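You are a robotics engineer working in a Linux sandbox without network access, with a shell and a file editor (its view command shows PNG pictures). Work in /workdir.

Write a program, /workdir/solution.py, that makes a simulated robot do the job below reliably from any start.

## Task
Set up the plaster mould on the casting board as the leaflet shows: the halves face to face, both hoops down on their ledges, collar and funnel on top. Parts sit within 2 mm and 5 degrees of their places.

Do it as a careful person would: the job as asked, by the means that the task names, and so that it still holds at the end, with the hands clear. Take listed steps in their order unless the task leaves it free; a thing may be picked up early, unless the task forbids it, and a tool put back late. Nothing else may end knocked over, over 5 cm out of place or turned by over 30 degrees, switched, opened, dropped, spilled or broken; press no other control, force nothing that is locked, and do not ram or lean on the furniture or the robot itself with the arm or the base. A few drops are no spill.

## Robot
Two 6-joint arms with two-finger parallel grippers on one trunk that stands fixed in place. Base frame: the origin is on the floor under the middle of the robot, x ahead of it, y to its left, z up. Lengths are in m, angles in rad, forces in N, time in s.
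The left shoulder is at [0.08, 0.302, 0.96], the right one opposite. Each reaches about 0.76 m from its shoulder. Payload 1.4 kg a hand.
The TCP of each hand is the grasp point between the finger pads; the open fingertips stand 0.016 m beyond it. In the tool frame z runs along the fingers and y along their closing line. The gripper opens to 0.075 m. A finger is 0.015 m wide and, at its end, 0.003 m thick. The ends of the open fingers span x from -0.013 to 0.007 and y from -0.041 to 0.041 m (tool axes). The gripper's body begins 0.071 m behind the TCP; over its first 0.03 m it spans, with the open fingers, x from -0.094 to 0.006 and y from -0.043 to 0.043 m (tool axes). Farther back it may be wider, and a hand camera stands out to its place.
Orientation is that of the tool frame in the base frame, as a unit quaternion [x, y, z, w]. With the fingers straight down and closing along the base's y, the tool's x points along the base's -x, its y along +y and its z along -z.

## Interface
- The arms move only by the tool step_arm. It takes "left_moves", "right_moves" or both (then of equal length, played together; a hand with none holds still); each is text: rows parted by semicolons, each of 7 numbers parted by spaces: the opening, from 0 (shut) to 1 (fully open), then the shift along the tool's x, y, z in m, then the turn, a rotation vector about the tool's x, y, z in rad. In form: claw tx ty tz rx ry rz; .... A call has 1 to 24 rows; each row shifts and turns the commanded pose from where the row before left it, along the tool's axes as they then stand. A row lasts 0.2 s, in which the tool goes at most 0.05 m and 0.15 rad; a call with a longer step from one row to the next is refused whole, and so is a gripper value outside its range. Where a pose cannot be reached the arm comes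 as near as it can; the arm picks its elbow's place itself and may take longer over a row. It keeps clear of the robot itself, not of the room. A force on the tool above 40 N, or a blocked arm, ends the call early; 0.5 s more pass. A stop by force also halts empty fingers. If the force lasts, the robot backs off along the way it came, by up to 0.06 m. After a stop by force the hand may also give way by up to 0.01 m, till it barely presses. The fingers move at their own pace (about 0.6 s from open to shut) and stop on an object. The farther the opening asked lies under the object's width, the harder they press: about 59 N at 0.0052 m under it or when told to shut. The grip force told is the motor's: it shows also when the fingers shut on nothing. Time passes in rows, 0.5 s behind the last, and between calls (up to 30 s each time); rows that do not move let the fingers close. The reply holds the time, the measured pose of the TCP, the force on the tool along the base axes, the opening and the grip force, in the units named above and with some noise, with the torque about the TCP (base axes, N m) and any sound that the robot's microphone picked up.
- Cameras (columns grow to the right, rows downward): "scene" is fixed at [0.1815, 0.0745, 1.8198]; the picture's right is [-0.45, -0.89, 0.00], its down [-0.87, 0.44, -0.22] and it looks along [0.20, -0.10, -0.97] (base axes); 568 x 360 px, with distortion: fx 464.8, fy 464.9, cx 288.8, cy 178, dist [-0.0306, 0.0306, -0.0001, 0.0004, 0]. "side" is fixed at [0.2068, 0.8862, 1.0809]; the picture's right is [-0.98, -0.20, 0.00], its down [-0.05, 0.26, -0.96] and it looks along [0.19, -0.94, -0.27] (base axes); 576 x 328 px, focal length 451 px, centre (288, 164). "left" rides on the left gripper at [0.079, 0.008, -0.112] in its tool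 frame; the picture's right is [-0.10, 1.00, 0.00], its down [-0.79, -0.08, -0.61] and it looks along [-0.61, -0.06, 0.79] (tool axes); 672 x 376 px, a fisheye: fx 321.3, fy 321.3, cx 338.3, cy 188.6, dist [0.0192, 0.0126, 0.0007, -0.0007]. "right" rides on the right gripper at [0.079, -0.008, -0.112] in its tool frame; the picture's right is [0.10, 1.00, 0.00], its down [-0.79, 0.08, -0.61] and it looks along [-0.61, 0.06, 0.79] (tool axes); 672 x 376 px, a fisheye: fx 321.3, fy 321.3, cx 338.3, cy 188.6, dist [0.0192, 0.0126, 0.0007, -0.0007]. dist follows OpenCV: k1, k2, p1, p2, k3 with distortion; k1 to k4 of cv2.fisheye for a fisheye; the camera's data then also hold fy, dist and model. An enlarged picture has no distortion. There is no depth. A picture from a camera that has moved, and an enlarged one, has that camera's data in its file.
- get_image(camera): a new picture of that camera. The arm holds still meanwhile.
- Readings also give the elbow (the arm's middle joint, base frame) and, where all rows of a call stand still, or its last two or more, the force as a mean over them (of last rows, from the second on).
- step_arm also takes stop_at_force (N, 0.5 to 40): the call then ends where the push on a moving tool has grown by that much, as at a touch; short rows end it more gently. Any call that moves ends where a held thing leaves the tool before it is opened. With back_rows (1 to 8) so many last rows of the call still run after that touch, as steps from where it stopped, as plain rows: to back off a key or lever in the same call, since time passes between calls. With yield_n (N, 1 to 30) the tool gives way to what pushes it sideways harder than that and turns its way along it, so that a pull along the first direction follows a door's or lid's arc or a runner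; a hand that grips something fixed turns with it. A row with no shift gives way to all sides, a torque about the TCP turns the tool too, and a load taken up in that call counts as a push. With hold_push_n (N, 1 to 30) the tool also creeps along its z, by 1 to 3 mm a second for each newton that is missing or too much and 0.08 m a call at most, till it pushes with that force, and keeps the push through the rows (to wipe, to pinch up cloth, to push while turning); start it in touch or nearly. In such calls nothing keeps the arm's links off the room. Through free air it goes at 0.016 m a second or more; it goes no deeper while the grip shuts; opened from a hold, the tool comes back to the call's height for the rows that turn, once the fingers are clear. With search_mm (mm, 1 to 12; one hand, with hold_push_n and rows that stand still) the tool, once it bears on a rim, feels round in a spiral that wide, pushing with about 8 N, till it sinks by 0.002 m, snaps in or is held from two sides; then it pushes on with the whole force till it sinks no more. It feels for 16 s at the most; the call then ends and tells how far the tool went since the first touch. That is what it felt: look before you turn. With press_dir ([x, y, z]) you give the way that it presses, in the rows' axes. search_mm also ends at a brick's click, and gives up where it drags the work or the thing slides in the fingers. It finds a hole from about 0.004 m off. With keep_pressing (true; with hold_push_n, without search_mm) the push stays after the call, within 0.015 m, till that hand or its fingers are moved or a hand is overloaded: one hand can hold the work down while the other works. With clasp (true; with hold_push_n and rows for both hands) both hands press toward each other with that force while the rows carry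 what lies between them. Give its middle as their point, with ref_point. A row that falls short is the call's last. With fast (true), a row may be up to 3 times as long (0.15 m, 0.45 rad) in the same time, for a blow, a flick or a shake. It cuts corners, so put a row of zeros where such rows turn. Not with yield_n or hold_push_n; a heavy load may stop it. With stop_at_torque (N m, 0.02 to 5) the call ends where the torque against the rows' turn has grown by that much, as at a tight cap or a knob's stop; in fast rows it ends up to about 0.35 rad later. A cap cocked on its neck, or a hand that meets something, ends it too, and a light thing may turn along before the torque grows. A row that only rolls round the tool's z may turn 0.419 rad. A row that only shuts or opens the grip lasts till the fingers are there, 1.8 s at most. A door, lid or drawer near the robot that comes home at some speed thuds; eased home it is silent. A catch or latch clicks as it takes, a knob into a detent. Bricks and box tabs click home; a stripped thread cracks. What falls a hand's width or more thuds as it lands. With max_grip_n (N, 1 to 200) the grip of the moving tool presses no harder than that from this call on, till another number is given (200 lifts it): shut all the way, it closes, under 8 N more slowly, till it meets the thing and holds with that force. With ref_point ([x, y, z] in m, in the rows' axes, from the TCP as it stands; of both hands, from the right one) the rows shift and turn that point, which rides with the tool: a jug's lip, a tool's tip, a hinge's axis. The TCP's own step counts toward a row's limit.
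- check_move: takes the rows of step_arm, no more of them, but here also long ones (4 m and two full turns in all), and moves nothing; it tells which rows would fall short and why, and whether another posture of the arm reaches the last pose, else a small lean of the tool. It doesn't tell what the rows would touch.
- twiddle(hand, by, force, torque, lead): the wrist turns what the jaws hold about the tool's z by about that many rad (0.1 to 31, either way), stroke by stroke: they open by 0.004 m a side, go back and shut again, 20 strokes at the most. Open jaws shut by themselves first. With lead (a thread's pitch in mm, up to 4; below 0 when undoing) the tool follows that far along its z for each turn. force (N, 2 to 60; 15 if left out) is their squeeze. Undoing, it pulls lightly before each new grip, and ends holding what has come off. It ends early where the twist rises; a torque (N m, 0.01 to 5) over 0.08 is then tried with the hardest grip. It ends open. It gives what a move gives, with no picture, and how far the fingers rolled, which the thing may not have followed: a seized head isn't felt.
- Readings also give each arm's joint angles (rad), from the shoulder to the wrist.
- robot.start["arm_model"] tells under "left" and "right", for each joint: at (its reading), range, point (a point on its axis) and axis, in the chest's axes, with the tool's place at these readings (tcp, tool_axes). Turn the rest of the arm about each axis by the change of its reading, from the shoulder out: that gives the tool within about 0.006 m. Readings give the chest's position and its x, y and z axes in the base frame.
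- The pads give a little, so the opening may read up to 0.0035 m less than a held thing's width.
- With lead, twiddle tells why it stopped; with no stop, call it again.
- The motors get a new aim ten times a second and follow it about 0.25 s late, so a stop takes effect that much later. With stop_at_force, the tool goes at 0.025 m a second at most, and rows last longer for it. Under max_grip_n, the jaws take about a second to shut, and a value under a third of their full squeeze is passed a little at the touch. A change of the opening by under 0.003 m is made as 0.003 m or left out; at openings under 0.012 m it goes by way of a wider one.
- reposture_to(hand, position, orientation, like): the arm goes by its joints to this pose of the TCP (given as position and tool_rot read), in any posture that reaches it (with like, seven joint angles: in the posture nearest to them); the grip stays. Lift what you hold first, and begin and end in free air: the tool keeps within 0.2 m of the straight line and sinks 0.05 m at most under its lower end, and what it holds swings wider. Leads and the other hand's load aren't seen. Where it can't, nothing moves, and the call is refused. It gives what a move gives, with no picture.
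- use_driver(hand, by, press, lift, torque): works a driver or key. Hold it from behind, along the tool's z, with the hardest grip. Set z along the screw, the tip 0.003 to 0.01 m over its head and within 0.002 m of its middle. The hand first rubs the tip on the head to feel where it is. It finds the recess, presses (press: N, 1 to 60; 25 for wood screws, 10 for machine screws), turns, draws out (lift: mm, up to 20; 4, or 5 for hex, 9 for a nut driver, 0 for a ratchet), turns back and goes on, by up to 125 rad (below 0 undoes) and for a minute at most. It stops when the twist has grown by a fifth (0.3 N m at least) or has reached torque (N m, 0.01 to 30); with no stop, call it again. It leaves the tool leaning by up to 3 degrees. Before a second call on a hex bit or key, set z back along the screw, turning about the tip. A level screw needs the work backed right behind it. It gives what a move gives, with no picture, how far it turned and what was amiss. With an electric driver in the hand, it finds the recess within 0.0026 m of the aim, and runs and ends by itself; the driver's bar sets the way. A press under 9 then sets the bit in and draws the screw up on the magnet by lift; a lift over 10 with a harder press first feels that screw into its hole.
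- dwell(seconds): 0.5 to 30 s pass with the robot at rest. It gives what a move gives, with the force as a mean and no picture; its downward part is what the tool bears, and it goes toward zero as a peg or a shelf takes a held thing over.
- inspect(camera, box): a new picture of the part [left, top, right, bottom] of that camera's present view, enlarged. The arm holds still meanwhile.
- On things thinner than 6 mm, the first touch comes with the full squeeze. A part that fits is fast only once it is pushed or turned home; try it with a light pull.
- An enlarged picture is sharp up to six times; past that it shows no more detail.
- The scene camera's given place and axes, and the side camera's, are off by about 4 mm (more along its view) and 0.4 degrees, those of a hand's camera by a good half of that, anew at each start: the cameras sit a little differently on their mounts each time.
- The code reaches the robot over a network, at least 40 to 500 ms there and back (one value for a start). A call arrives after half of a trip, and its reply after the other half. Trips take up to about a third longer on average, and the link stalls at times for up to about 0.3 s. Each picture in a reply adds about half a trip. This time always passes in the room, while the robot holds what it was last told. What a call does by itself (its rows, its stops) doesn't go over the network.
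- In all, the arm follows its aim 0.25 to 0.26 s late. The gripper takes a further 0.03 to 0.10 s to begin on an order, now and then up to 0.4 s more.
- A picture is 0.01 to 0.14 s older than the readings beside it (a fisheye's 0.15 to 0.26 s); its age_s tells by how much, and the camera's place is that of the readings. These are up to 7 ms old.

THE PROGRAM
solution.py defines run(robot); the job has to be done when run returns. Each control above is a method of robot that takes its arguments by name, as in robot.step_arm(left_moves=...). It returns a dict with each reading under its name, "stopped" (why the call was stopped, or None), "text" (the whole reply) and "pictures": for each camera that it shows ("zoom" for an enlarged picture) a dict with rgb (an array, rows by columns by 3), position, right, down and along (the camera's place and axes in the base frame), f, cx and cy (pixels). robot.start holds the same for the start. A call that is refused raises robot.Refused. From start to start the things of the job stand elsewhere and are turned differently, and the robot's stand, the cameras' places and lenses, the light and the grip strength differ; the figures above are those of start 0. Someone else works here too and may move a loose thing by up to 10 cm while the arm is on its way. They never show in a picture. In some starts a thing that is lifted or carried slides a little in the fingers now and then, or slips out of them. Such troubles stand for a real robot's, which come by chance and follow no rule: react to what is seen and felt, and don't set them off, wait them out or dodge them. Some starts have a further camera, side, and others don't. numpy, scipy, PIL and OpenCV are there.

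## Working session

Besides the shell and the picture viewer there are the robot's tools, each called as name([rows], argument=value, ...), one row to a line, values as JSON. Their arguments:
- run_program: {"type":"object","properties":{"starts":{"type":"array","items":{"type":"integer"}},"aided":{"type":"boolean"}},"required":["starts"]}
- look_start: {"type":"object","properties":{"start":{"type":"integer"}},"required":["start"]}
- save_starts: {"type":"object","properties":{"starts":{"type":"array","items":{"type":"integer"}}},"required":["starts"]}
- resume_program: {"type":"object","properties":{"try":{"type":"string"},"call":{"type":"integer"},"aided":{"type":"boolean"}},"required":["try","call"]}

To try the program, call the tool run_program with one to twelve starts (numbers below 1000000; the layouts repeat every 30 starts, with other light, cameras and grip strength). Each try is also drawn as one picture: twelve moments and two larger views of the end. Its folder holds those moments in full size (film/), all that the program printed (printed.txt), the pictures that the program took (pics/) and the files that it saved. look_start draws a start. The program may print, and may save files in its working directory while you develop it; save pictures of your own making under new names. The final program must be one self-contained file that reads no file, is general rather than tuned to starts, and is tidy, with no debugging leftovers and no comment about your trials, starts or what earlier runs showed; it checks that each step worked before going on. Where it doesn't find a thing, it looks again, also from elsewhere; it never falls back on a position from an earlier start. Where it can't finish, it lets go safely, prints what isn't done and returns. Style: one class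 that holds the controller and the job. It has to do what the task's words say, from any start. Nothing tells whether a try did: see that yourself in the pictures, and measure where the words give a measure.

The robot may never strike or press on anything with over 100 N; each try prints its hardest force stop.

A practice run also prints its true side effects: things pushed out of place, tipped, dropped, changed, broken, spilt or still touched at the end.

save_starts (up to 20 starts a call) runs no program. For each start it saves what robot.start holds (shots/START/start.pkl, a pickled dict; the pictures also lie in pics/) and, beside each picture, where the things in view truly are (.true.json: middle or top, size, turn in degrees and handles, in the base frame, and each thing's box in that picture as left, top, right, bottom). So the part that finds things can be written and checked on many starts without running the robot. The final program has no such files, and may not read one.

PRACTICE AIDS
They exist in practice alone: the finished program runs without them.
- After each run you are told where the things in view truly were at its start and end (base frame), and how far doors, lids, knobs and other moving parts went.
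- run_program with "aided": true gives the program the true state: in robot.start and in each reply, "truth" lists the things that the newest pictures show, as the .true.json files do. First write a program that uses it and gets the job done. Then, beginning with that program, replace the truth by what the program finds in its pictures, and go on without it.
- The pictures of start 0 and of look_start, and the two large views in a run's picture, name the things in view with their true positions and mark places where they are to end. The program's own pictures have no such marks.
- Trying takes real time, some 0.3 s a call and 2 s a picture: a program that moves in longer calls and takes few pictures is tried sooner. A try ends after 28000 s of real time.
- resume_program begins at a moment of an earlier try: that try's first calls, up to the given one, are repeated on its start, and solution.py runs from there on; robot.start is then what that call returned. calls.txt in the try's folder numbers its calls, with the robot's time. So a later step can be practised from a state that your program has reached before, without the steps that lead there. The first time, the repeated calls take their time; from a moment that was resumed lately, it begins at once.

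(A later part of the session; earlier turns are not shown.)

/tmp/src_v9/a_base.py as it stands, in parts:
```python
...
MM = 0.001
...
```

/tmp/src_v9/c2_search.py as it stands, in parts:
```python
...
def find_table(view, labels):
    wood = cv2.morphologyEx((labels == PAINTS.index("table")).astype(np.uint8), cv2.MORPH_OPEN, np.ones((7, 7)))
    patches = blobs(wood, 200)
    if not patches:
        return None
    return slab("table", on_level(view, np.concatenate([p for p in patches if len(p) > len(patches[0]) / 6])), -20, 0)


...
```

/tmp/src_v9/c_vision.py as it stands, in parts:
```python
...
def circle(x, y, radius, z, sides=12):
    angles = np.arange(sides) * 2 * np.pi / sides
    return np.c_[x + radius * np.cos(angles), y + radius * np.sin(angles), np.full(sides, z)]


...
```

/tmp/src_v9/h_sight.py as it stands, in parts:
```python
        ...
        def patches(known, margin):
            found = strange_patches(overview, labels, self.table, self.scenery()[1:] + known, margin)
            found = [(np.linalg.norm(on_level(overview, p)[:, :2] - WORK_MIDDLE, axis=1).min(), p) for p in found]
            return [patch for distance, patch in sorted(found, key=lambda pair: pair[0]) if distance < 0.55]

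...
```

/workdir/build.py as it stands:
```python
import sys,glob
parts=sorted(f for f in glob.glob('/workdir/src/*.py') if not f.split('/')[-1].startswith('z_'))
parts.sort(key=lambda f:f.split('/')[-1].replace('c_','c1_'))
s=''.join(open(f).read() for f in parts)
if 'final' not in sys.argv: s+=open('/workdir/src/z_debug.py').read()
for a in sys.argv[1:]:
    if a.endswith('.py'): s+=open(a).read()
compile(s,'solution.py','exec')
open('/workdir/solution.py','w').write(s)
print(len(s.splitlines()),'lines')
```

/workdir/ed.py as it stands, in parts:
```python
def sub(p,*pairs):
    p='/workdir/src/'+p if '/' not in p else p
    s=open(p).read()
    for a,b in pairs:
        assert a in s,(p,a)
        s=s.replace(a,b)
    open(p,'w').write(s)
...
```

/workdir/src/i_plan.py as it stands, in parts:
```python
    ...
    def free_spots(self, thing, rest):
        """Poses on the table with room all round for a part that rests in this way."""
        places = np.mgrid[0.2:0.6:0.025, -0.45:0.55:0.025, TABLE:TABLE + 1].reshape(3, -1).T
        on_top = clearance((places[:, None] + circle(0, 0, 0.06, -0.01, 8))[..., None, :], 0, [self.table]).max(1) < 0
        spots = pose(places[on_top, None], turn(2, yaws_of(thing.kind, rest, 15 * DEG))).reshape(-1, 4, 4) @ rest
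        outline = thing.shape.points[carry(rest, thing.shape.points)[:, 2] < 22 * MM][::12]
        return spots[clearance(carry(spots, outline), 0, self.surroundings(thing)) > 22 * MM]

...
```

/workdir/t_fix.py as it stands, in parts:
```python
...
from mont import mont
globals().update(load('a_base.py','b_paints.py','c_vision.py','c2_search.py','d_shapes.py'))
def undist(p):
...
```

View /workdir/tmp.png

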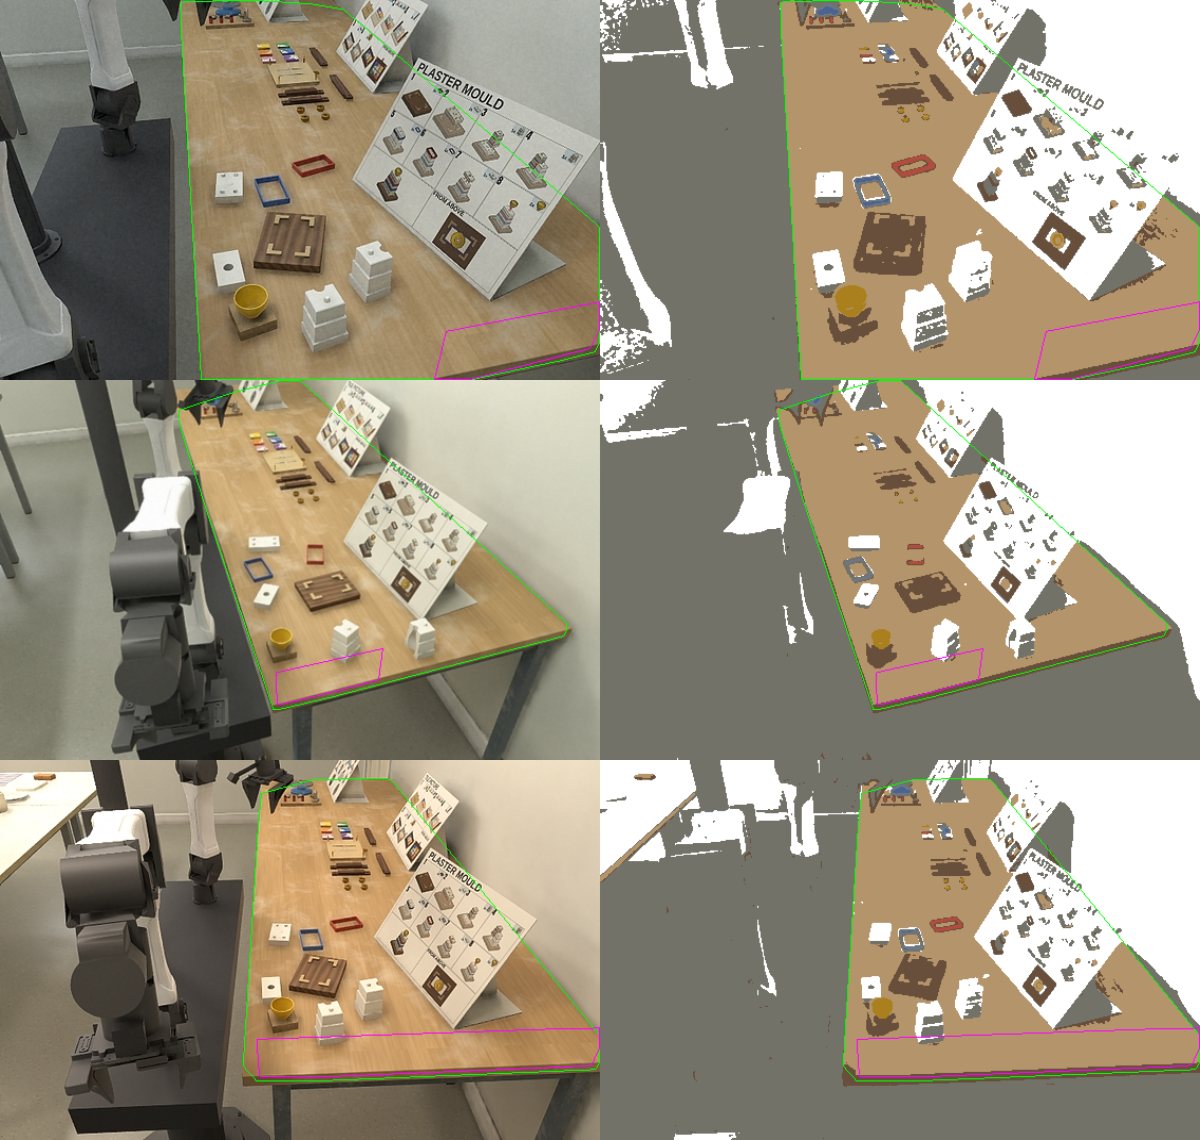

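```bash
cd /workdir; python3 - <<'E'
from ed import *
sub('c2_search.py',("len(patches[0]) / 6])), -20, 0)","len(patches[0]) / 6])), -2, 0)"))
sub('i_plan.py',("circle(0, 0, 0.06, -0.01, 8))[..., None, :], 0, [self.table]).max(1) < 0","circle(0, 0, 0.06, -MM, 8))[..., None, :], 0, [self.table]).max(1) < 0"))
E
python3 build.py final; OMP_NUM_THREADS=1 python3 t_survey.py runs/047_start137 runs/048_start1017 runs/048_start1607 runs/042_start134; grep -n "PLAN\|TROUBLE\|SEATED\|SET DOWN" runs/048_start138/log.txt | cut -c1-150; awk '/PLAN red/{f=1} f' runs/048_start138/log.txt | awk '/PLACE red/{f=1} f' | head -48 | cut -c1-200
```

```text
1948 lines
137 17.9s pics 9 shift [-0. -8.] clutter [] [] {}
1017 16.2s pics 9 shift [-13.   5.] clutter [] [] {'funnel': 0.82}
1607 8.9s pics 5 shift [ -7. -15.] clutter [] ['foot [ 1.3 -5. ] 0', 'half [0.  3.9] -0', 'blue [-0.6 -4. ] -0', 'red [-1.9 -7.6] -1'] {'funnel': 0.8}
134 13.0s pics 8 shift [ 1. -2.] clutter [] [] {}
3:[   9.7] PLAN foot left cost 3.1 lean 30 width 58 grip [-14.     0.    20.93] spot None 0.1s
6:[  44.1] PLAN foot left cost 7.5 lean 42 width 58 grip [14.65  0.   19.95] spot None 0.1s
18:[  67.1] TROUBLE the left arm stopped short: stopped in row 7 (left hand): the held thing left the tool; the commanded pose is now the measured one
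30:[  77.0] PLAN foot left cost 4.6 lean 36 width 58 grip [-24.7    0.    20.47] spot None 0.3s
56:[ 170.9]  SEATED foot
57:[ 170.9] PLAN half left cost 10.8 lean 48 width 46 grip [-18.95   0.    71.35] spot None 0.9s
80:[ 239.2]  SEATED half
81:[ 239.2] PLAN half left cost 4.4 lean 42 width 46 grip [12.35 -0.   71.95] spot None 0.1s
106:[ 305.3]  SEATED half
107:[ 305.3] PLAN blue left cost 22.2 lean 24 width 3 grip [-47.08   3.25  21.81] spot (array([0.57, 0.33]), 45) 1.2s
117:[ 336.1]  SET DOWN blue [0.55, 0.325] 45
123:[ 355.5] PLAN blue left cost 6.6 lean 42 width 59 grip [-42.35   0.    20.95] spot None 0.1s
151:[ 439.8]  SEATED blue
152:[ 439.8] PLAN red left cost 5.1 lean 48 width 53 grip [15.95 -0.   20.35] spot None 0.1s
172:[ 490.6] TROUBLE the red caught on its way down 
182:[ 510.0] TROUBLE the red caught on its way down 
195:[ 529.9] TROUBLE the red caught on its way down 
198:[ 533.9]  SET DOWN red [0.575, 0.275] 0
204:[ 555.7] PLAN red left cost 5.1 lean 48 width 53 grip [-15.95   0.    20.35] spot None 0.1s
229:[ 613.1]  SEATED red
230:[ 613.1] PLAN collar left cost 8.1 lean 48 width 46 grip [34.95 -0.   19.35] spot None 0.1s
246:[ 653.4] TROUBLE the collar couldn't be lined up 
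267:[ 697.8] TROUBLE the collar didn't go home 
269:[ 701.3] PLAN collar left cost 7.3 lean 54 width 46 grip [-3.53 -0.   18.7 ] spot None 0.1s
294:[ 753.2]  SEATED collar
295:[ 753.2] PLAN funnel left cost 3.0 lean 42 width 52 grip [-5.17  1.39 47.95] spot None 0.3s
318:[ 807.3]  SEATED funnel
[ 465.5]  PLACE red 1
[ 472.9]   look#75 1.3s tool [ 0.4   0.43  0.34 -0.08 -0.02  0.09] doubt 0.5 board:71/0.95 half:33/0.92 half:193/0.93 red*:145/0.90 collar:92/0.97 slid [ 0.01 -0.04  0.04  0.    0.02  0.01]
[ 474.9]   settle 2.4 -> 1.3 in 1 [-0.42  1.12 -0.88 -0.09 -0.03  0.12]
[ 477.9]   lower 46->32 (-0.5 0.7 -1.4) (0.8 -0.2 -1.9) [-0.13  0.17  0.24] j3 0.78
[ 479.1]   look#76 1.3s tool [ 0.29  0.41  0.1  -0.02 -0.01  0.1 ] doubt 0.5 board:84/0.95 half:156/0.89 blue:74/0.95 red*:153/0.91 collar:91/0.97 slid [ 0.01 -0.01  0.04 -0.   -0.    0.  ]
[ 483.1]   settle 1.0 -> 1.1 in 3 [-0.57 -0.75  0.9   0.38 -0.3  -0.35]
[ 484.3]   look#77 1.4s tool [ 0.05  0.1  -0.03 -0.01 -0.    0.01] doubt 0.4 board:88/0.97 half:24/0.85 half:139/0.88 blue:97/0.96 red*:160/0.92 collar:91/0.96 slid [-0.02 -0.01 -0.02  0.02 -0.04 -0.0
[ 486.0]   settle 1.2 -> 0.7 in 1 [-0.42 -0.14  0.69  0.62 -0.35 -0.23]
[ 487.2]   look#78 1.3s tool [ 0.03  0.07  0.11 -0.01 -0.    0.02] doubt 0.4 board:86/0.96 half:136/0.86 blue:92/0.96 red*:148/0.92 collar:92/0.97 slid [ 0.02 -0.02 -0.02  0.01 -0.01  0.01]
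[ 490.6]   lower 32->2 (-1.3 -1.5 -2.1) (-2.2 -0.2 -8.0) [ 0.56  0.68 -0.02] j3 0.82
[ 490.6] TROUBLE the red caught on its way down 
[ 490.6]   ^^^ widths [0.0518, 0.075] tool [[0.598, 0.151, 0.89], [0.222, -0.518, 1.073]]
[ 494.6]   look#79 1.4s tool [-1.13 -0.32 -2.16  0.09  0.4  -0.05] doubt 0.7 half:104/0.96 half:60/0.89 red*:143/0.89 collar:93/0.97 slid [-0.08 -0.01  0.02  0.02 -0.11  0.  ]
[ 494.6]  PLACE red 1
[ 499.3]   CREPT [ 1.6  -0.53  2.77 -0.06 -0.5  -0.04] j3 0.73
[ 499.3]   look#80 1.7s tool [ 2.74  0.16  4.18 -0.08 -0.84  0.02] doubt 0.5 board:67/0.96 half:104/0.96 half:136/0.84 red*:145/0.89 collar:85/0.96 slid [ 0.01 -0.01  0.02  0.01  0.02 -0.  ]
[ 502.6]   settle 7.3 -> 1.1 in 2 [ 0.77 -0.39 -1.64 -0.17 -0.26  0.28]
[ 505.6]   lower 46->32 (-0.8 0.1 -0.6) (0.5 -0.2 1.2) [ 0.   -0.07 -0.02] j3 0.78
[ 506.8]   look#81 1.3s tool [ 0.16  0.07 -0.01 -0.04 -0.02  0.02] doubt 0.5 board:89/0.97 half:30/0.89 half:133/0.87 blue:93/0.96 red*:161/0.91 collar:90/0.97 slid [ 0.09 -0.01 -0.1   0.01  0.02  0. 
[ 510.0]   lower 32->2 (0.7 -0.1 -0.3) (-0.1 0.0 -6.1) [0.01 0.02 0.02] j3 0.81
[ 510.0] TROUBLE the red caught on its way down 
[ 510.0]   ^^^ widths [0.0518, 0.075] tool [[0.597, 0.15, 0.888], [0.221, -0.518, 1.073]]
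[ 514.0]   look#82 1.3s tool [-0.46 -0.24 -0.94  0.02  0.15 -0.05] doubt 0.6 board:33/0.92 half:104/0.96 half:104/0.93 red*:147/0.89 collar:92/0.97 slid [-0.1  -0.01  0.12  0.02 -0.12  0.  ]
[ 514.0]  PLACE red 1
[ 518.6]   CREPT [ 0.97  0.11  1.26  0.05 -0.25  0.08] j3 0.73
[ 518.6]   look#83 1.6s tool [ 1.36  0.06  2.29 -0.02 -0.4   0.08] doubt 0.5 board:77/0.96 half:22/0.88 half:203/0.94 red*:161/0.92 collar:92/0.97 slid [ 0.04 -0.01 -0.03  0.    0.01  0.  ]
[ 518.6]   settle 2.0 -> 2.0 in 0 [ 1.53 -0.15 -3.04 -0.01  0.03 -0.09]
[ 522.0]   lower 46->32 (2.2 0.8 4.0) (1.4 0.1 2.9) [-0.1  -0.3   0.04] j3 0.79
[ 523.2]   look#84 1.3s tool [ 0.2   0.57 -0.57  0.03  0.02  0.07] doubt 0.5 board:96/0.97 half:24/0.81 half:120/0.85 blue:96/0.96 red*:162/0.92 collar:91/0.97 slid [ 0.22 -0.   -0.16 -0.01  0.14  0. 
[ 525.3]   settle 1.9 -> 0.7 in 1 [ 0.4  -0.33 -0.37 -0.22  0.01  0.47]
[ 526.5]   CREPT [ 0.19 -0.02  0.47  0.01 -0.06 -0.01] j3 0.77
[ 526.5]   look#85 1.3s tool [ 0.03 -0.05  0.25  0.   -0.   -0.  ] doubt 0.5 board:86/0.96 half:139/0.87 blue:82/0.95 red*:159/0.91 collar:92/0.97 slid [-0.07 -0.    0.01 -0.   -0.09 -0.  ]
[ 529.9]   lower 32->2 (-1.7 -0.7 -2.5) (-2.7 2.0 -7.8) [ 0.83  0.77 -0.06] j3 0.83
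[ 529.9] TROUBLE the red caught on its way down 
[ 529.9]   ^^^ widths [0.0518, 0.075] tool [[0.599, 0.148, 0.89], [0.221, -0.518, 1.072]]
[ 533.9]   look#86 1.3s tool [-0.05  0.61 -0.69  0.05  0.1   0.08] doubt 0.6 half:105/0.97 half:96/0.92 red*:151/0.90 collar:84/0.97 slid [-0.17 -0.01  0.11  0.01 -0.15  0.01]
[ 533.9]  SET DOWN red [0.575, 0.275] 0
[ 541.8]   look#87 1.3s tool [-0.   -0.09  0.16 -0.03 -0.02 -0.  ] doubt 0.7 board:131/0.75 foot:23/0.38 half:51/0.94 blue:70/0.96 red*:188/0.93 slid [ 0.12 -0.   -0.06  0.01  0.05  0.  ]
[ 547.8]   lower 30->4 (-0.8 -0.3 -0.0) (-0.8 -0.2 -0.1) (0.6 -0.1 -0.4) (2.3 -0.1 2.0) [ 0.05 -0.56  0.  ] j3 1.88
[ 549.1]   settle 2.5 -> 0.3 in 1 [ 0.26 -0.01  0.45  0.07 -0.02 -0.  ]
[ 550.5]   lower 4->-2 (-2.4 1.2 -2.5) [-0.1   0.7   0.09] j3 1.88
[ 555.7]   look#88 1.4s tool [ 0.03 -0.04  0.17 -0.01  0.   -0.01] doubt 0.6 board:169/0.92 foot:30/0.42 half:62/0.87 blue:79/0.95 red:514/0.99
[ 555.7] PLAN red left cost 5.1 lean 48 width 53 grip [-15.95   0.    20.35] spot None 0.1s
[ 559.1]   look#89 1.3s tool [ 0.17 -0.19  0.22 -0.03  0.   -0.01] doubt 0.6 board:175/0.96 foot:27/0.18 half:66/0.88 blue:84/0.97 red:516/0.99
[ 559.1]   settle 2.1 -> 2.1 in 0 [ 1.07  1.41  2.66  0.19 -0.16  0.38]
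[ 562.8]   look#90 1.2s tool [-0.17 -0.22 -0.19 -0.03  0.04 -0.02] doubt 0.6 board:152/0.79 foot:24/0.17 blue:47/0.94 red:486/0.98
[ 562.8]   settle 2.1 -> 2.1 in 0 [-1.72  0.22 -2.99 -0.05  0.58 -0.02]
[ 569.4]   lower 24->0 (-0.4 1.1 -1.9) (-0.0 -0.5 -1.7) (1.0 -0.6 0.3) (0.8 -0.2 1.8) [-0.13 -0.49 -0.12] j3 1.87
```

```bash
cd /workdir; python3 build.py
```

```text
2114 lines
```

run_program(starts=[146,147,148,149,150,151,152,153,154,155,156,157])

```text
start 146: the program ran to its end; ended at 586 s after 371 calls; force stops 0; side effects: none; picture: runs/049_start146/film.png
truly, at the start (base frame, m): casting board middle [0.534, 0.084, 0.763], turned 6.0 degrees; plaster mould foot middle [0.365, 0.23, 0.763], turned 23.0 degrees; plaster mould half middle [0.564, -0.076, 0.793], turned 99.0 degrees; plaster mould half middle [0.353, 0.043, 0.793], turned 69.0 degrees; blue mould hoop middle [0.566, 0.243, 0.757], turned -99.0 degrees; red mould hoop middle [0.587, 0.361, 0.757], turned 98.0 degrees; plaster mould collar middle [0.43, -0.177, 0.76], turned 179.0 degrees; yellow funnel middle [0.352, -0.049, 0.781], turned -77.0 degrees; funnel holder middle [0.352, -0.049, 0.76], turned -77.0 degrees
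truly, at the end (base frame, m): casting board middle [0.534, 0.084, 0.763], turned 6.0 degrees; plaster mould foot middle [0.534, 0.085, 0.783], turned 6.0 degrees; plaster mould half middle [0.557, 0.087, 0.833], turned 6.0 degrees; plaster mould half middle [0.51, 0.082, 0.833], turned -174.0 degrees; blue mould hoop middle [0.534, 0.084, 0.815], turned 6.0 degrees; red mould hoop middle [0.534, 0.084, 0.849], turned -174.0 degrees; plaster mould collar middle [0.534, 0.084, 0.88], turned -174.0 degrees; yellow funnel middle [0.534, 0.084, 0.9], turned -50.0 degrees
The mould is set up.

start 147: the program ran to its end; ended at 649 s after 435 calls; force stops 0; side effects: none; picture: runs/049_start147/film.png
truly, at the start (base frame, m): casting board middle [0.434, -0.004, 0.763], turned 5.0 degrees; plaster mould foot middle [0.322, 0.275, 0.763], turned -13.0 degrees; plaster mould half middle [0.4, -0.231, 0.793], turned -60.0 degrees; plaster mould half middle [0.577, -0.277, 0.793], turned 3.0 degrees; blue mould hoop middle [0.273, 0.154, 0.757], turned -83.0 degrees; red mould hoop middle [0.461, 0.178, 0.757], turned 71.0 degrees; plaster mould collar middle [0.266, 0.02, 0.76], turned 57.0 degrees; yellow funnel middle [0.252, -0.183, 0.781], turned -89.0 degrees; funnel holder middle [0.252, -0.183, 0.76], turned -89.0 degrees; plaster mould leaflet middle [0.694, 0.027, 0.883], turned -83.0 degrees
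truly, at the end (base frame, m): casting board middle [0.434, -0.004, 0.763], turned 5.0 degrees; plaster mould foot middle [0.434, -0.005, 0.783], turned 5.0 degrees; plaster mould half middle [0.41, -0.007, 0.833], turned -175.0 degrees; plaster mould half middle [0.458, -0.003, 0.833], turned 5.0 degrees; blue mould hoop middle [0.433, -0.005, 0.815], turned -175.0 degrees; red mould hoop middle [0.433, -0.004, 0.849], turned 5.0 degrees; plaster mould collar middle [0.433, -0.005, 0.88], turned 5.0 degrees; yellow funnel middle [0.433, -0.006, 0.9], turned -144.0 degrees; brass thumb nut middle [0.52, 0.517, 0.757], turned 90.0 degrees
Trouble: the half isn't where it was.
Trouble: the half caught on its way down.
Trouble: the right arm stopped short: stopped in row 13 (right hand): the held thing left the tool; the commanded pose is now the measured one.
Trouble: the half isn't where it was.
The mould is set up.

start 148: the program ran to its end; ended at 782 s after 429 calls; force stops 0; side effects: none; picture: runs/049_start148/film.png
truly, at the start (base frame, m): casting board middle [0.521, -0.079, 0.763], turned -86.0 degrees; plaster mould foot middle [0.418, 0.087, 0.763], turned 97.0 degrees; plaster mould half middle [0.422, -0.323, 0.793], turned 53.0 degrees; plaster mould half middle [0.626, -0.24, 0.793], turned -3.0 degrees; blue mould hoop middle [0.548, 0.186, 0.757], turned 19.0 degrees; red mould hoop middle [0.592, 0.089, 0.757], turned -165.0 degrees; plaster mould collar middle [0.539, -0.269, 0.76], turned -88.0 degrees; yellow funnel middle [0.404, -0.192, 0.781], turned -82.0 degrees; funnel holder middle [0.404, -0.192, 0.76], turned -82.0 degrees; brass thumb nut middle [0.67, 0.467, 0.757], turned 90.0 degrees
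truly, at the end (base frame, m): casting board middle [0.521, -0.079, 0.763], turned -86.0 degrees; plaster mould foot middle [0.521, -0.08, 0.783], turned 94.0 degrees; plaster mould half middle [0.519, -0.056, 0.833], turned 94.0 degrees; plaster mould half middle [0.523, -0.103, 0.833], turned -86.0 degrees; blue mould hoop middle [0.52, -0.079, 0.815], turned -86.0 degrees; red mould hoop middle [0.521, -0.079, 0.849], turned 94.0 degrees; plaster mould collar middle [0.521, -0.079, 0.88], turned -86.0 degrees; yellow funnel middle [0.521, -0.079, 0.9], turned 1.0 degrees
Trouble: the foot isn't where it was.
Trouble: the blue caught on its way down.
Trouble: the red caught on its way down.
The mould is set up.

start 149: the program ran to its end; ended at 481 s after 321 calls; force stops 0; side effects: none; picture: runs/049_start149/film.png
truly, at the start (base frame, m): casting board middle [0.389, 0.044, 0.763], turned -124.0 degrees; plaster mould foot middle [0.439, 0.336, 0.763], turned 113.0 degrees; plaster mould half middle [0.516, -0.111, 0.793], turned -91.0 degrees; plaster mould half middle [0.491, -0.208, 0.793], turned 97.0 degrees; blue mould hoop middle [0.466, 0.215, 0.757], turned -91.0 degrees; red mould hoop middle [0.552, 0.096, 0.757], turned -93.0 degrees; plaster mould collar middle [0.387, -0.207, 0.76], turned 145.0 degrees; yellow funnel middle [0.41, -0.11, 0.781], turned -106.0 degrees; funnel holder middle [0.41, -0.11, 0.76], turned -106.0 degrees; brass thumb nut middle [0.62, 0.567, 0.757], turned 90.0 degrees
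truly, at the end (base frame, m): casting board middle [0.389, 0.044, 0.763], turned -124.0 degrees; plaster mould foot middle [0.389, 0.044, 0.783], turned 57.0 degrees; plaster mould half middle [0.402, 0.064, 0.833], turned 57.0 degrees; plaster mould half middle [0.376, 0.024, 0.833], turned -123.0 degrees; blue mould hoop middle [0.389, 0.044, 0.815], turned -124.0 degrees; red mould hoop middle [0.389, 0.044, 0.849], turned -123.0 degrees; plaster mould collar middle [0.389, 0.044, 0.88], turned -124.0 degrees; yellow funnel middle [0.389, 0.044, 0.9], turned -33.0 degrees
The mould is set up.

start 150: the program ran to its end; ended at 527 s after 359 calls; force stops 0; side effects: none; picture: runs/049_start150/film.png
truly, at the start (base frame, m): casting board middle [0.44, 0.13, 0.763], turned -90.0 degrees; plaster mould foot middle [0.302, 0.095, 0.763], turned -19.0 degrees; plaster mould half middle [0.555, 0.213, 0.793], turned 57.0 degrees; plaster mould half middle [0.556, -0.019, 0.793], turned -53.0 degrees; blue mould hoop middle [0.308, 0.292, 0.757], turned -67.0 degrees; red mould hoop middle [0.565, 0.352, 0.757], turned -82.0 degrees; plaster mould collar middle [0.427, -0.03, 0.76], turned 154.0 degrees; yellow funnel middle [0.299, -0.016, 0.781], turned -105.0 degrees; funnel holder middle [0.299, -0.016, 0.76], turned -105.0 degrees
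truly, at the end (base frame, m): casting board middle [0.44, 0.13, 0.763], turned -90.0 degrees; plaster mould foot middle [0.44, 0.13, 0.783], turned -90.0 degrees; plaster mould half middle [0.44, 0.106, 0.833], turned -90.0 degrees; plaster mould half middle [0.44, 0.154, 0.833], turned 90.0 degrees; blue mould hoop middle [0.44, 0.13, 0.815], turned 90.0 degrees; red mould hoop middle [0.439, 0.131, 0.849], turned -90.0 degrees; plaster mould collar middle [0.44, 0.13, 0.88], turned 90.0 degrees; yellow funnel middle [0.44, 0.13, 0.9], turned -53.0 degrees
Trouble: the blue isn't where it was.
The mould is set up.

start 151: the program ran to its end; ended at 240 s after 104 calls; force stops 0; side effects: none; picture: runs/049_start151/film.png
truly, at the start (base frame, m): casting board middle [0.475, 0.056, 0.763], turned -44.0 degrees; plaster mould foot middle [0.217, 0.155, 0.763], turned 121.0 degrees; plaster mould half middle [0.34, 0.026, 0.793], turned 122.0 degrees; plaster mould half middle [0.631, 0.071, 0.793], turned -151.0 degrees; blue mould hoop middle [0.354, 0.161, 0.757], turned -37.0 degrees; red mould hoop middle [0.45, 0.232, 0.757], turned 27.0 degrees; plaster mould collar middle [0.576, -0.155, 0.76], turned 70.0 degrees; yellow funnel middle [0.456, -0.08, 0.781], turned -37.0 degrees; funnel holder middle [0.456, -0.08, 0.76], turned -37.0 degrees; plaster mould leaflet middle [0.668, 0.285, 0.883], turned -42.0 degrees
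truly, at the end (base frame, m): casting board middle [0.475, 0.056, 0.763], turned -44.0 degrees; plaster mould foot middle [0.269, 0.173, 0.77], turned 127.0 degrees; plaster mould half middle [0.34, 0.026, 0.793], turned 122.0 degrees; plaster mould half middle [0.631, 0.071, 0.793], turned -151.0 degrees; blue mould hoop middle [0.359, 0.161, 0.757], turned -38.0 degrees; red mould hoop middle [0.45, 0.232, 0.757], turned 27.0 degrees; plaster mould collar middle [0.576, -0.155, 0.76], turned 70.0 degrees; yellow funnel middle [0.456, -0.08, 0.781], turned -37.0 degrees; brass thumb nut middle [0.179, 0.556, 0.757], turned 135.0 degrees; brass thumb nut middle [0.221, 0.599, 0.757], turned 135.0 degrees; short frame rail middle [0.111, 0.667, 0.757], turned -135.0 degrees; short frame rail middle [0.066, 0.712, 0.757], turned 45.0 degrees; unfired bud vase middle [0.488, 0.686, 0.788], turned -45.0 degrees; long frame rail middle [0.151, 0.815, 0.757], turned 135.0 degrees
Trouble: the left arm stopped short: stopped in row 6 (left hand): the held thing left the tool; the commanded pose is now the measured one.
Trouble: no arm can bring the foot to its seat.
Trouble: no arm can bring the foot to its seat.
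Trouble: no arm can bring the foot to its seat.
Trouble: no arm can bring the foot to its seat.
Trouble: no arm can bring the foot to its seat.
Trouble: no arm can bring the foot to its seat.
Trouble: no arm can bring the foot to its seat.
Trouble: no arm can bring the foot to its seat.
Not set up: foot, half, half, blue, red, collar, funnel.

start 152: the program ran to its end; ended at 493 s after 356 calls; force stops 0; side effects: none; picture: runs/049_start152/film.png
truly, at the start (base frame, m): casting board middle [0.487, 0.174, 0.763], turned -89.0 degrees; plaster mould foot middle [0.356, 0.103, 0.763], turned -129.0 degrees; plaster mould half middle [0.546, 0.025, 0.793], turned -33.0 degrees; plaster mould half middle [0.516, -0.09, 0.793], turned -62.0 degrees; blue mould hoop middle [0.531, 0.403, 0.757], turned 11.0 degrees; red mould hoop middle [0.605, 0.184, 0.757], turned -92.0 degrees; plaster mould collar middle [0.389, -0.118, 0.76], turned -74.0 degrees; yellow funnel middle [0.363, -0.016, 0.781], turned -96.0 degrees; funnel holder middle [0.363, -0.016, 0.76], turned -96.0 degrees
truly, at the end (base frame, m): casting board middle [0.487, 0.174, 0.763], turned -89.0 degrees; plaster mould foot middle [0.487, 0.174, 0.783], turned 91.0 degrees; plaster mould half middle [0.487, 0.15, 0.833], turned -89.0 degrees; plaster mould half middle [0.486, 0.198, 0.833], turned 91.0 degrees; blue mould hoop middle [0.487, 0.174, 0.815], turned -89.0 degrees; red mould hoop middle [0.487, 0.174, 0.849], turned -89.0 degrees; plaster mould collar middle [0.487, 0.174, 0.88], turned -89.0 degrees; yellow funnel middle [0.487, 0.173, 0.9], turned -70.0 degrees
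The mould is set up.

start 153: the program ran to its end; ended at 578 s after 362 calls; force stops 0; side effects: none; picture: runs/049_start153/film.png
truly, at the start (base frame, m): casting board middle [0.482, -0.064, 0.763], turned 15.0 degrees; plaster mould foot middle [0.351, 0.171, 0.763], turned 41.0 degrees; plaster mould half middle [0.547, -0.2, 0.793], turned 84.0 degrees; plaster mould half middle [0.626, -0.26, 0.793], turned 19.0 degrees; blue mould hoop middle [0.484, 0.134, 0.757], turned -67.0 degrees; red mould hoop middle [0.605, 0.105, 0.757], turned -157.0 degrees; plaster mould collar middle [0.454, -0.209, 0.76], turned -122.0 degrees; yellow funnel middle [0.349, -0.228, 0.781], turned -99.0 degrees; funnel holder middle [0.349, -0.228, 0.76], turned -99.0 degrees
truly, at the end (base frame, m): casting board middle [0.482, -0.064, 0.763], turned 15.0 degrees; plaster mould foot middle [0.481, -0.064, 0.783], turned 15.0 degrees; plaster mould half middle [0.504, -0.058, 0.833], turned 15.0 degrees; plaster mould half middle [0.458, -0.071, 0.833], turned -165.0 degrees; blue mould hoop middle [0.48, -0.064, 0.815], turned 15.0 degrees; red mould hoop middle [0.481, -0.065, 0.849], turned -165.0 degrees; plaster mould collar middle [0.481, -0.064, 0.88], turned -165.0 degrees; yellow funnel middle [0.481, -0.064, 0.9], turned -167.0 degrees; funnel holder middle [0.349, -0.228, 0.76], turned -99.0 degrees
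Trouble: the foot isn't where it was.
The mould is set up.

start 154: the program ran to its end; ended at 732 s after 437 calls; force stops 0; side effects: none; picture: runs/049_start154/film.png
truly, at the start (base frame, m): casting board middle [0.548, 0.007, 0.763], turned -167.0 degrees; plaster mould foot middle [0.362, 0.182, 0.763], turned -137.0 degrees; plaster mould half middle [0.456, -0.137, 0.793], turned 171.0 degrees; plaster mould half middle [0.588, -0.163, 0.793], turned -37.0 degrees; blue mould hoop middle [0.526, 0.161, 0.757], turned -91.0 degrees; red mould hoop middle [0.587, 0.357, 0.757], turned -169.0 degrees; plaster mould collar middle [0.35, 0.077, 0.76], turned 7.0 degrees; yellow funnel middle [0.398, -0.012, 0.781], turned -104.0 degrees; funnel holder middle [0.398, -0.012, 0.76], turned -104.0 degrees
truly, at the end (base frame, m): casting board middle [0.548, 0.007, 0.763], turned -167.0 degrees; plaster mould foot middle [0.549, 0.007, 0.783], turned -167.0 degrees; plaster mould half middle [0.525, 0.002, 0.833], turned -167.0 degrees; plaster mould half middle [0.572, 0.012, 0.833], turned 13.0 degrees; blue mould hoop middle [0.548, 0.007, 0.815], turned 13.0 degrees; red mould hoop middle [0.548, 0.007, 0.849], turned -167.0 degrees; plaster mould collar middle [0.548, 0.007, 0.88], turned 13.0 degrees; yellow funnel middle [0.547, 0.007, 0.9], turned -52.0 degrees
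Trouble: the half isn't where it was.
Trouble: the right arm stopped short: stopped in row 6 (right hand): the held thing left the tool; the commanded pose is now the measured one.
Trouble: the red caught on its way down.
Trouble: the right arm stopped short: stopped in row 6 (right hand): the held thing left the tool; the commanded pose is now the measured one.
The mould is set up.

start 155: the program ran to its end; ended at 864 s after 525 calls; force stops 0; side effects: none; picture: runs/049_start155/film.png
truly, at the start (base frame, m): casting board middle [0.589, -0.026, 0.763], turned 31.0 degrees; plaster mould foot middle [0.414, 0.038, 0.763], turned -36.0 degrees; plaster mould half middle [0.388, -0.221, 0.793], turned 56.0 degrees; plaster mould half middle [0.687, -0.174, 0.793], turned -93.0 degrees; blue mould hoop middle [0.52, 0.24, 0.757], turned 87.0 degrees; red mould hoop middle [0.635, 0.139, 0.757], turned 117.0 degrees; plaster mould collar middle [0.488, -0.214, 0.76], turned -131.0 degrees; yellow funnel middle [0.442, -0.069, 0.781], turned -79.0 degrees; funnel holder middle [0.442, -0.069, 0.76], turned -79.0 degrees
truly, at the end (base frame, m): casting board middle [0.589, -0.026, 0.763], turned 31.0 degrees; plaster mould foot middle [0.589, -0.025, 0.783], turned 30.0 degrees; plaster mould half middle [0.61, -0.013, 0.833], turned 30.0 degrees; plaster mould half middle [0.569, -0.037, 0.833], turned -150.0 degrees; blue mould hoop middle [0.589, -0.026, 0.815], turned 30.0 degrees; red mould hoop middle [0.589, -0.025, 0.849], turned -150.0 degrees; plaster mould collar middle [0.589, -0.025, 0.88], turned -150.0 degrees; yellow funnel middle [0.589, -0.026, 0.9], turned -138.0 degrees
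Trouble: the foot isn't where it was.
Trouble: the foot caught on its way down.
Trouble: the red caught on its way down.
The mould is set up.

start 156: the program ran to its end; ended at 577 s after 397 calls; force stops 0; side effects: none; picture: runs/049_start156/film.png
truly, at the start (base frame, m): casting board middle [0.486, 0.052, 0.763], turned -89.0 degrees; plaster mould foot middle [0.641, 0.11, 0.763], turned -93.0 degrees; plaster mould half middle [0.35, 0.044, 0.793], turned -101.0 degrees; plaster mould half middle [0.588, -0.076, 0.793], turned 99.0 degrees; blue mould hoop middle [0.378, 0.2, 0.757], turned -89.0 degrees; red mould hoop middle [0.564, 0.345, 0.757], turned 5.0 degrees; plaster mould collar middle [0.489, -0.156, 0.76], turned 104.0 degrees; yellow funnel middle [0.355, -0.06, 0.781], turned -71.0 degrees; funnel holder middle [0.355, -0.06, 0.76], turned -71.0 degrees
truly, at the end (base frame, m): casting board middle [0.486, 0.052, 0.763], turned -89.0 degrees; plaster mould foot middle [0.486, 0.052, 0.783], turned -90.0 degrees; plaster mould half middle [0.486, 0.028, 0.833], turned -90.0 degrees; plaster mould half middle [0.486, 0.076, 0.833], turned 90.0 degrees; blue mould hoop middle [0.486, 0.052, 0.815], turned -90.0 degrees; red mould hoop middle [0.486, 0.053, 0.849], turned -90.0 degrees; plaster mould collar middle [0.486, 0.052, 0.88], turned 90.0 degrees; yellow funnel middle [0.486, 0.052, 0.9], turned -46.0 degrees
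Trouble: the blue caught on its way down.
Trouble: the right arm stopped short: stopped in row 7 (right hand): the held thing left the tool; the commanded pose is now the measured one.
Trouble: the collar isn't where it was.
Trouble: the collar isn't where it was.
The mould is set up.

start 157: the program ran to its end; ended at 559 s after 337 calls; force stops 0; side effects: none; picture: runs/049_start157/film.png
truly, at the start (base frame, m): casting board middle [0.463, 0.024, 0.763], turned 17.0 degrees; plaster mould foot middle [0.523, 0.316, 0.763], turned 4.0 degrees; plaster mould half middle [0.66, -0.098, 0.793], turned 113.0 degrees; plaster mould half middle [0.396, -0.192, 0.793], turned 130.0 degrees; blue mould hoop middle [0.444, 0.177, 0.757], turned 128.0 degrees; red mould hoop middle [0.562, 0.176, 0.757], turned 113.0 degrees; plaster mould collar middle [0.54, -0.163, 0.76], turned 123.0 degrees; yellow funnel middle [0.433, -0.108, 0.781], turned -86.0 degrees; funnel holder middle [0.433, -0.108, 0.76], turned -86.0 degrees
truly, at the end (base frame, m): casting board middle [0.463, 0.024, 0.763], turned 17.0 degrees; plaster mould foot middle [0.463, 0.023, 0.783], turned 17.0 degrees; plaster mould half middle [0.486, 0.031, 0.833], turned 17.0 degrees; plaster mould half middle [0.441, 0.017, 0.833], turned -163.0 degrees; blue mould hoop middle [0.464, 0.024, 0.815], turned -163.0 degrees; red mould hoop middle [0.463, 0.024, 0.849], turned -163.0 degrees; plaster mould collar middle [0.464, 0.024, 0.88], turned -163.0 degrees; yellow funnel middle [0.464, 0.023, 0.9], turned -44.0 degrees
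The mould is set up.
```

```bash
cd /workdir; cut -c1-220 runs/049_start151/log.txt | head -44; ls runs/049_start151/pics/*zoom.png | sed -n '14,26p' | tr '\n' ' '; python3 build.py final; python3 - <<'E'
import glob,cv2,numpy as np
Z=sorted(glob.glob('runs/049_start151/pics/*_zoom.png'),key=lambda f:int(f.split('/')[-1].split('_')[0]))
ims=[cv2.imread(f) for f in Z[8:24]]
ims=[cv2.putText(cv2.resize(i,(320,300)),str(n+9),(4,20),0,.7,(0,0,255),2) for n,i in enumerate(ims)]
cv2.imwrite('tmp.png',np.concatenate([np.concatenate(ims[i:i+4],1) for i in range(0,16,4)]))
E
```

```text
[  10.2] SURVEY 9 easel (array([0.61, 0.21]), -42) clutter [[0.13, 0.36]]
[  10.2]     board 0.483 0.056 136; holder 0.463 -0.081 -3; foot 0.224 0.153 121; half 0.640 0.072 -150; half 0.348 0.026 123; blue 0.362 0.160 143; red 0.458 0.231 27; collar 0.585 -0.155 70; funnel 0.463 -0.081 -3
[  10.2] PLAN foot left cost 14.0 lean -6 width 58 grip [-10.84   0.    21.96] spot (array([0.35, 0.3 ]), 90) 4.6s
[  38.9]   look#10 2.8s tool [ 9.61 -4.26  0.41 -0.15 -0.5  -1.82] doubt 2.9 board:78/0.94 foot:102/0.97 half:209/0.95 blue:294/0.99 red:82/0.96
[  43.2]   look#11 1.4s tool [ 0.55  1.75  0.25 -0.07  0.1   0.13] doubt 2.4 foot:257/0.96 half:19/0.82 blue:157/0.97
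[  43.2] PLAN foot left cost 14.4 lean -6 width 58 grip [-20.84   0.    21.96] spot (array([0.33, 0.28]), 165) 6.4s
[  49.6]   CREPT [ 0.48 -0.45  0.11 -0.07 -0.07 -0.01] j3 2.15
[  49.6]   look#12 1.8s tool [ 1.05 -0.82  0.18 -0.16 -0.17 -0.06] doubt 2.3 foot:213/0.96 half:25/0.82 blue:326/0.99
[  49.6]   settle 1.2 -> 1.2 in 0 [ 0.34  1.09 -0.83 -0.03  0.18 -0.21]
[  52.8]   look#13 1.5s tool [-0.08  0.72 -0.22 -0.07  0.2  -0.46] doubt 2.3 foot:220/0.95 blue:164/0.97
[  52.8]   settle 0.4 -> 0.4 in 0 [ 0.1  -0.21 -0.48  0.07 -0.03  0.27]
[  58.2]   lower 24->0 (0.1 -0.5 -0.8) (-0.3 0.7 0.3) (0.9 -1.6 0.7) (-0.6 1.2 -0.6) [ 0.17 -0.03  0.07] j3 2.21
[  59.3]   look#14 1.3s tool [ 0.08  0.3  -0.16  0.04 -0.01  0.02] doubt 2.2 foot:221/0.94 blue:111/0.95
[  59.3]   settle 1.2 -> 1.2 in 0 [-0.78  0.88 -0.42  0.13 -0.02  0.03]
[  65.7]   look#15 1.5s tool [ 0.3  -0.48  0.23 -0.07 -0.07 -0.03] doubt 2.3 foot*:176/0.92 blue:294/0.98 slid [ 0.42 -0.04  0.09 -0.14  0.1  -0.07]
[  65.7]  picked width 57.7 force 31.7 in-hand off [ 1.29 -0.04 -0.26 -0.14  0.15 -0.07]
[  65.7]  SET DOWN foot [0.375, 0.3] 120
[  70.2]    >> stopped in row 6 (left hand): the held thing left the tool; the commanded pose is now the measured one
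[  70.2] TROUBLE the left arm stopped short: stopped in row 6 (left hand): the held thing left the tool; the commanded pose is now the measured one 
[  70.2]   ^^^ widths [0.0053, 0.0749] tool [[0.334, 0.204, 0.805], [0.229, -0.513, 1.07]]
[  81.1]   adopt board [0.483, 0.056] 136 tilt 0 rest [0. 0. 1.]
[  81.1]   adopt half [0.348, 0.026] 123 tilt 0 rest [0. 0. 1.]
[  81.1]   adopt blue [0.367, 0.161] 143 tilt 0 rest [0. 0. 1.]
[  81.1]   adopt foot [0.279, 0.176] 127 tilt 13 rest [0. 0. 1.]
[  81.1]   adopt red [0.458, 0.231] 27 tilt 0 rest [0. 0. 1.]
[  81.1]   adopt funnel [0.463, -0.081] -3 tilt 0 rest [0. 0. 1.]
[  81.1]   adopt half [0.64, 0.072] -150 tilt 0 rest [0. 0. 1.]
[  81.1]   adopt collar [0.585, -0.155] 70 tilt 0 rest [0. 0. 1.]
[  81.1] SURVEY 23 easel (array([0.61, 0.21]), -42) clutter [[0.13, 0.34]]
[  81.1]     board 0.483 0.056 136; holder 0.463 -0.081 -3; foot 0.279 0.176 127; half 0.640 0.072 -150; half 0.348 0.026 123; blue 0.367 0.161 143; red 0.458 0.231 27; collar 0.585 -0.155 70; funnel 0.463 -0.081 -3
[  81.1] TROUBLE no arm can bring the foot to its seat 
[  81.1]   ^^^ widths [0.0749, 0.0749] tool [[0.231, 0.508, 1.073], [0.229, -0.513, 1.07]]
[  81.1]   adopt board [0.483, 0.056] 136 tilt 0 rest [0. 0. 1.]
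[  81.1]   adopt half [0.348, 0.026] 123 tilt 0 rest [0. 0. 1.]
[  81.1]   adopt blue [0.367, 0.161] 143 tilt 0 rest [0. 0. 1.]
[  81.1]   adopt foot [0.279, 0.176] 127 tilt 13 rest [0. 0. 1.]
[  81.1]   adopt red [0.458, 0.231] 27 tilt 0 rest [0. 0. 1.]
[  81.1]   adopt funnel [0.463, -0.081] 5 tilt 0 rest [0. 0. 1.]
[  81.1]   adopt half [0.64, 0.072] -150 tilt 0 rest [0. 0. 1.]
[  81.1]   adopt collar [0.585, -0.155] 70 tilt 0 rest [0. 0. 1.]
[  81.1] SURVEY 31 easel (array([0.61, 0.21]), -42) clutter [[0.13, 0.34]]
[  81.1]     board 0.483 0.056 136; holder 0.463 -0.081 5; foot 0.279 0.176 127; half 0.640 0.072 -150; half 0.348 0.026 123; blue 0.367 0.161 143; red 0.458 0.231 27; collar 0.585 -0.155 70; funnel 0.463 -0.081 5
[  81.1] TROUBLE no arm can bring the foot to its seat 
[  81.1]   ^^^ widths [0.0749, 0.0749] tool [[0.231, 0.508, 1.073], [0.229, -0.513, 1.07]]
runs/049_start151/pics/040_zoom.png runs/049_start151/pics/045_zoom.png runs/049_start151/pics/053_zoom.png runs/049_start151/pics/054_zoom.png runs/049_start151/pics/055_zoom.png runs/049_start151/pics/057_zoom.png runs/049_start151/pics/059_zoom.png runs/049_start151/pics/060_zoom.png runs/049_start151/pics/061_zoom.png runs/049_start151/pics/063_zoom.png runs/049_start151/pics/064_zoom.png runs/049_start151/pics/065_zoom.png runs/049_start151/pics/066_zoom.png 1948 lines
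```

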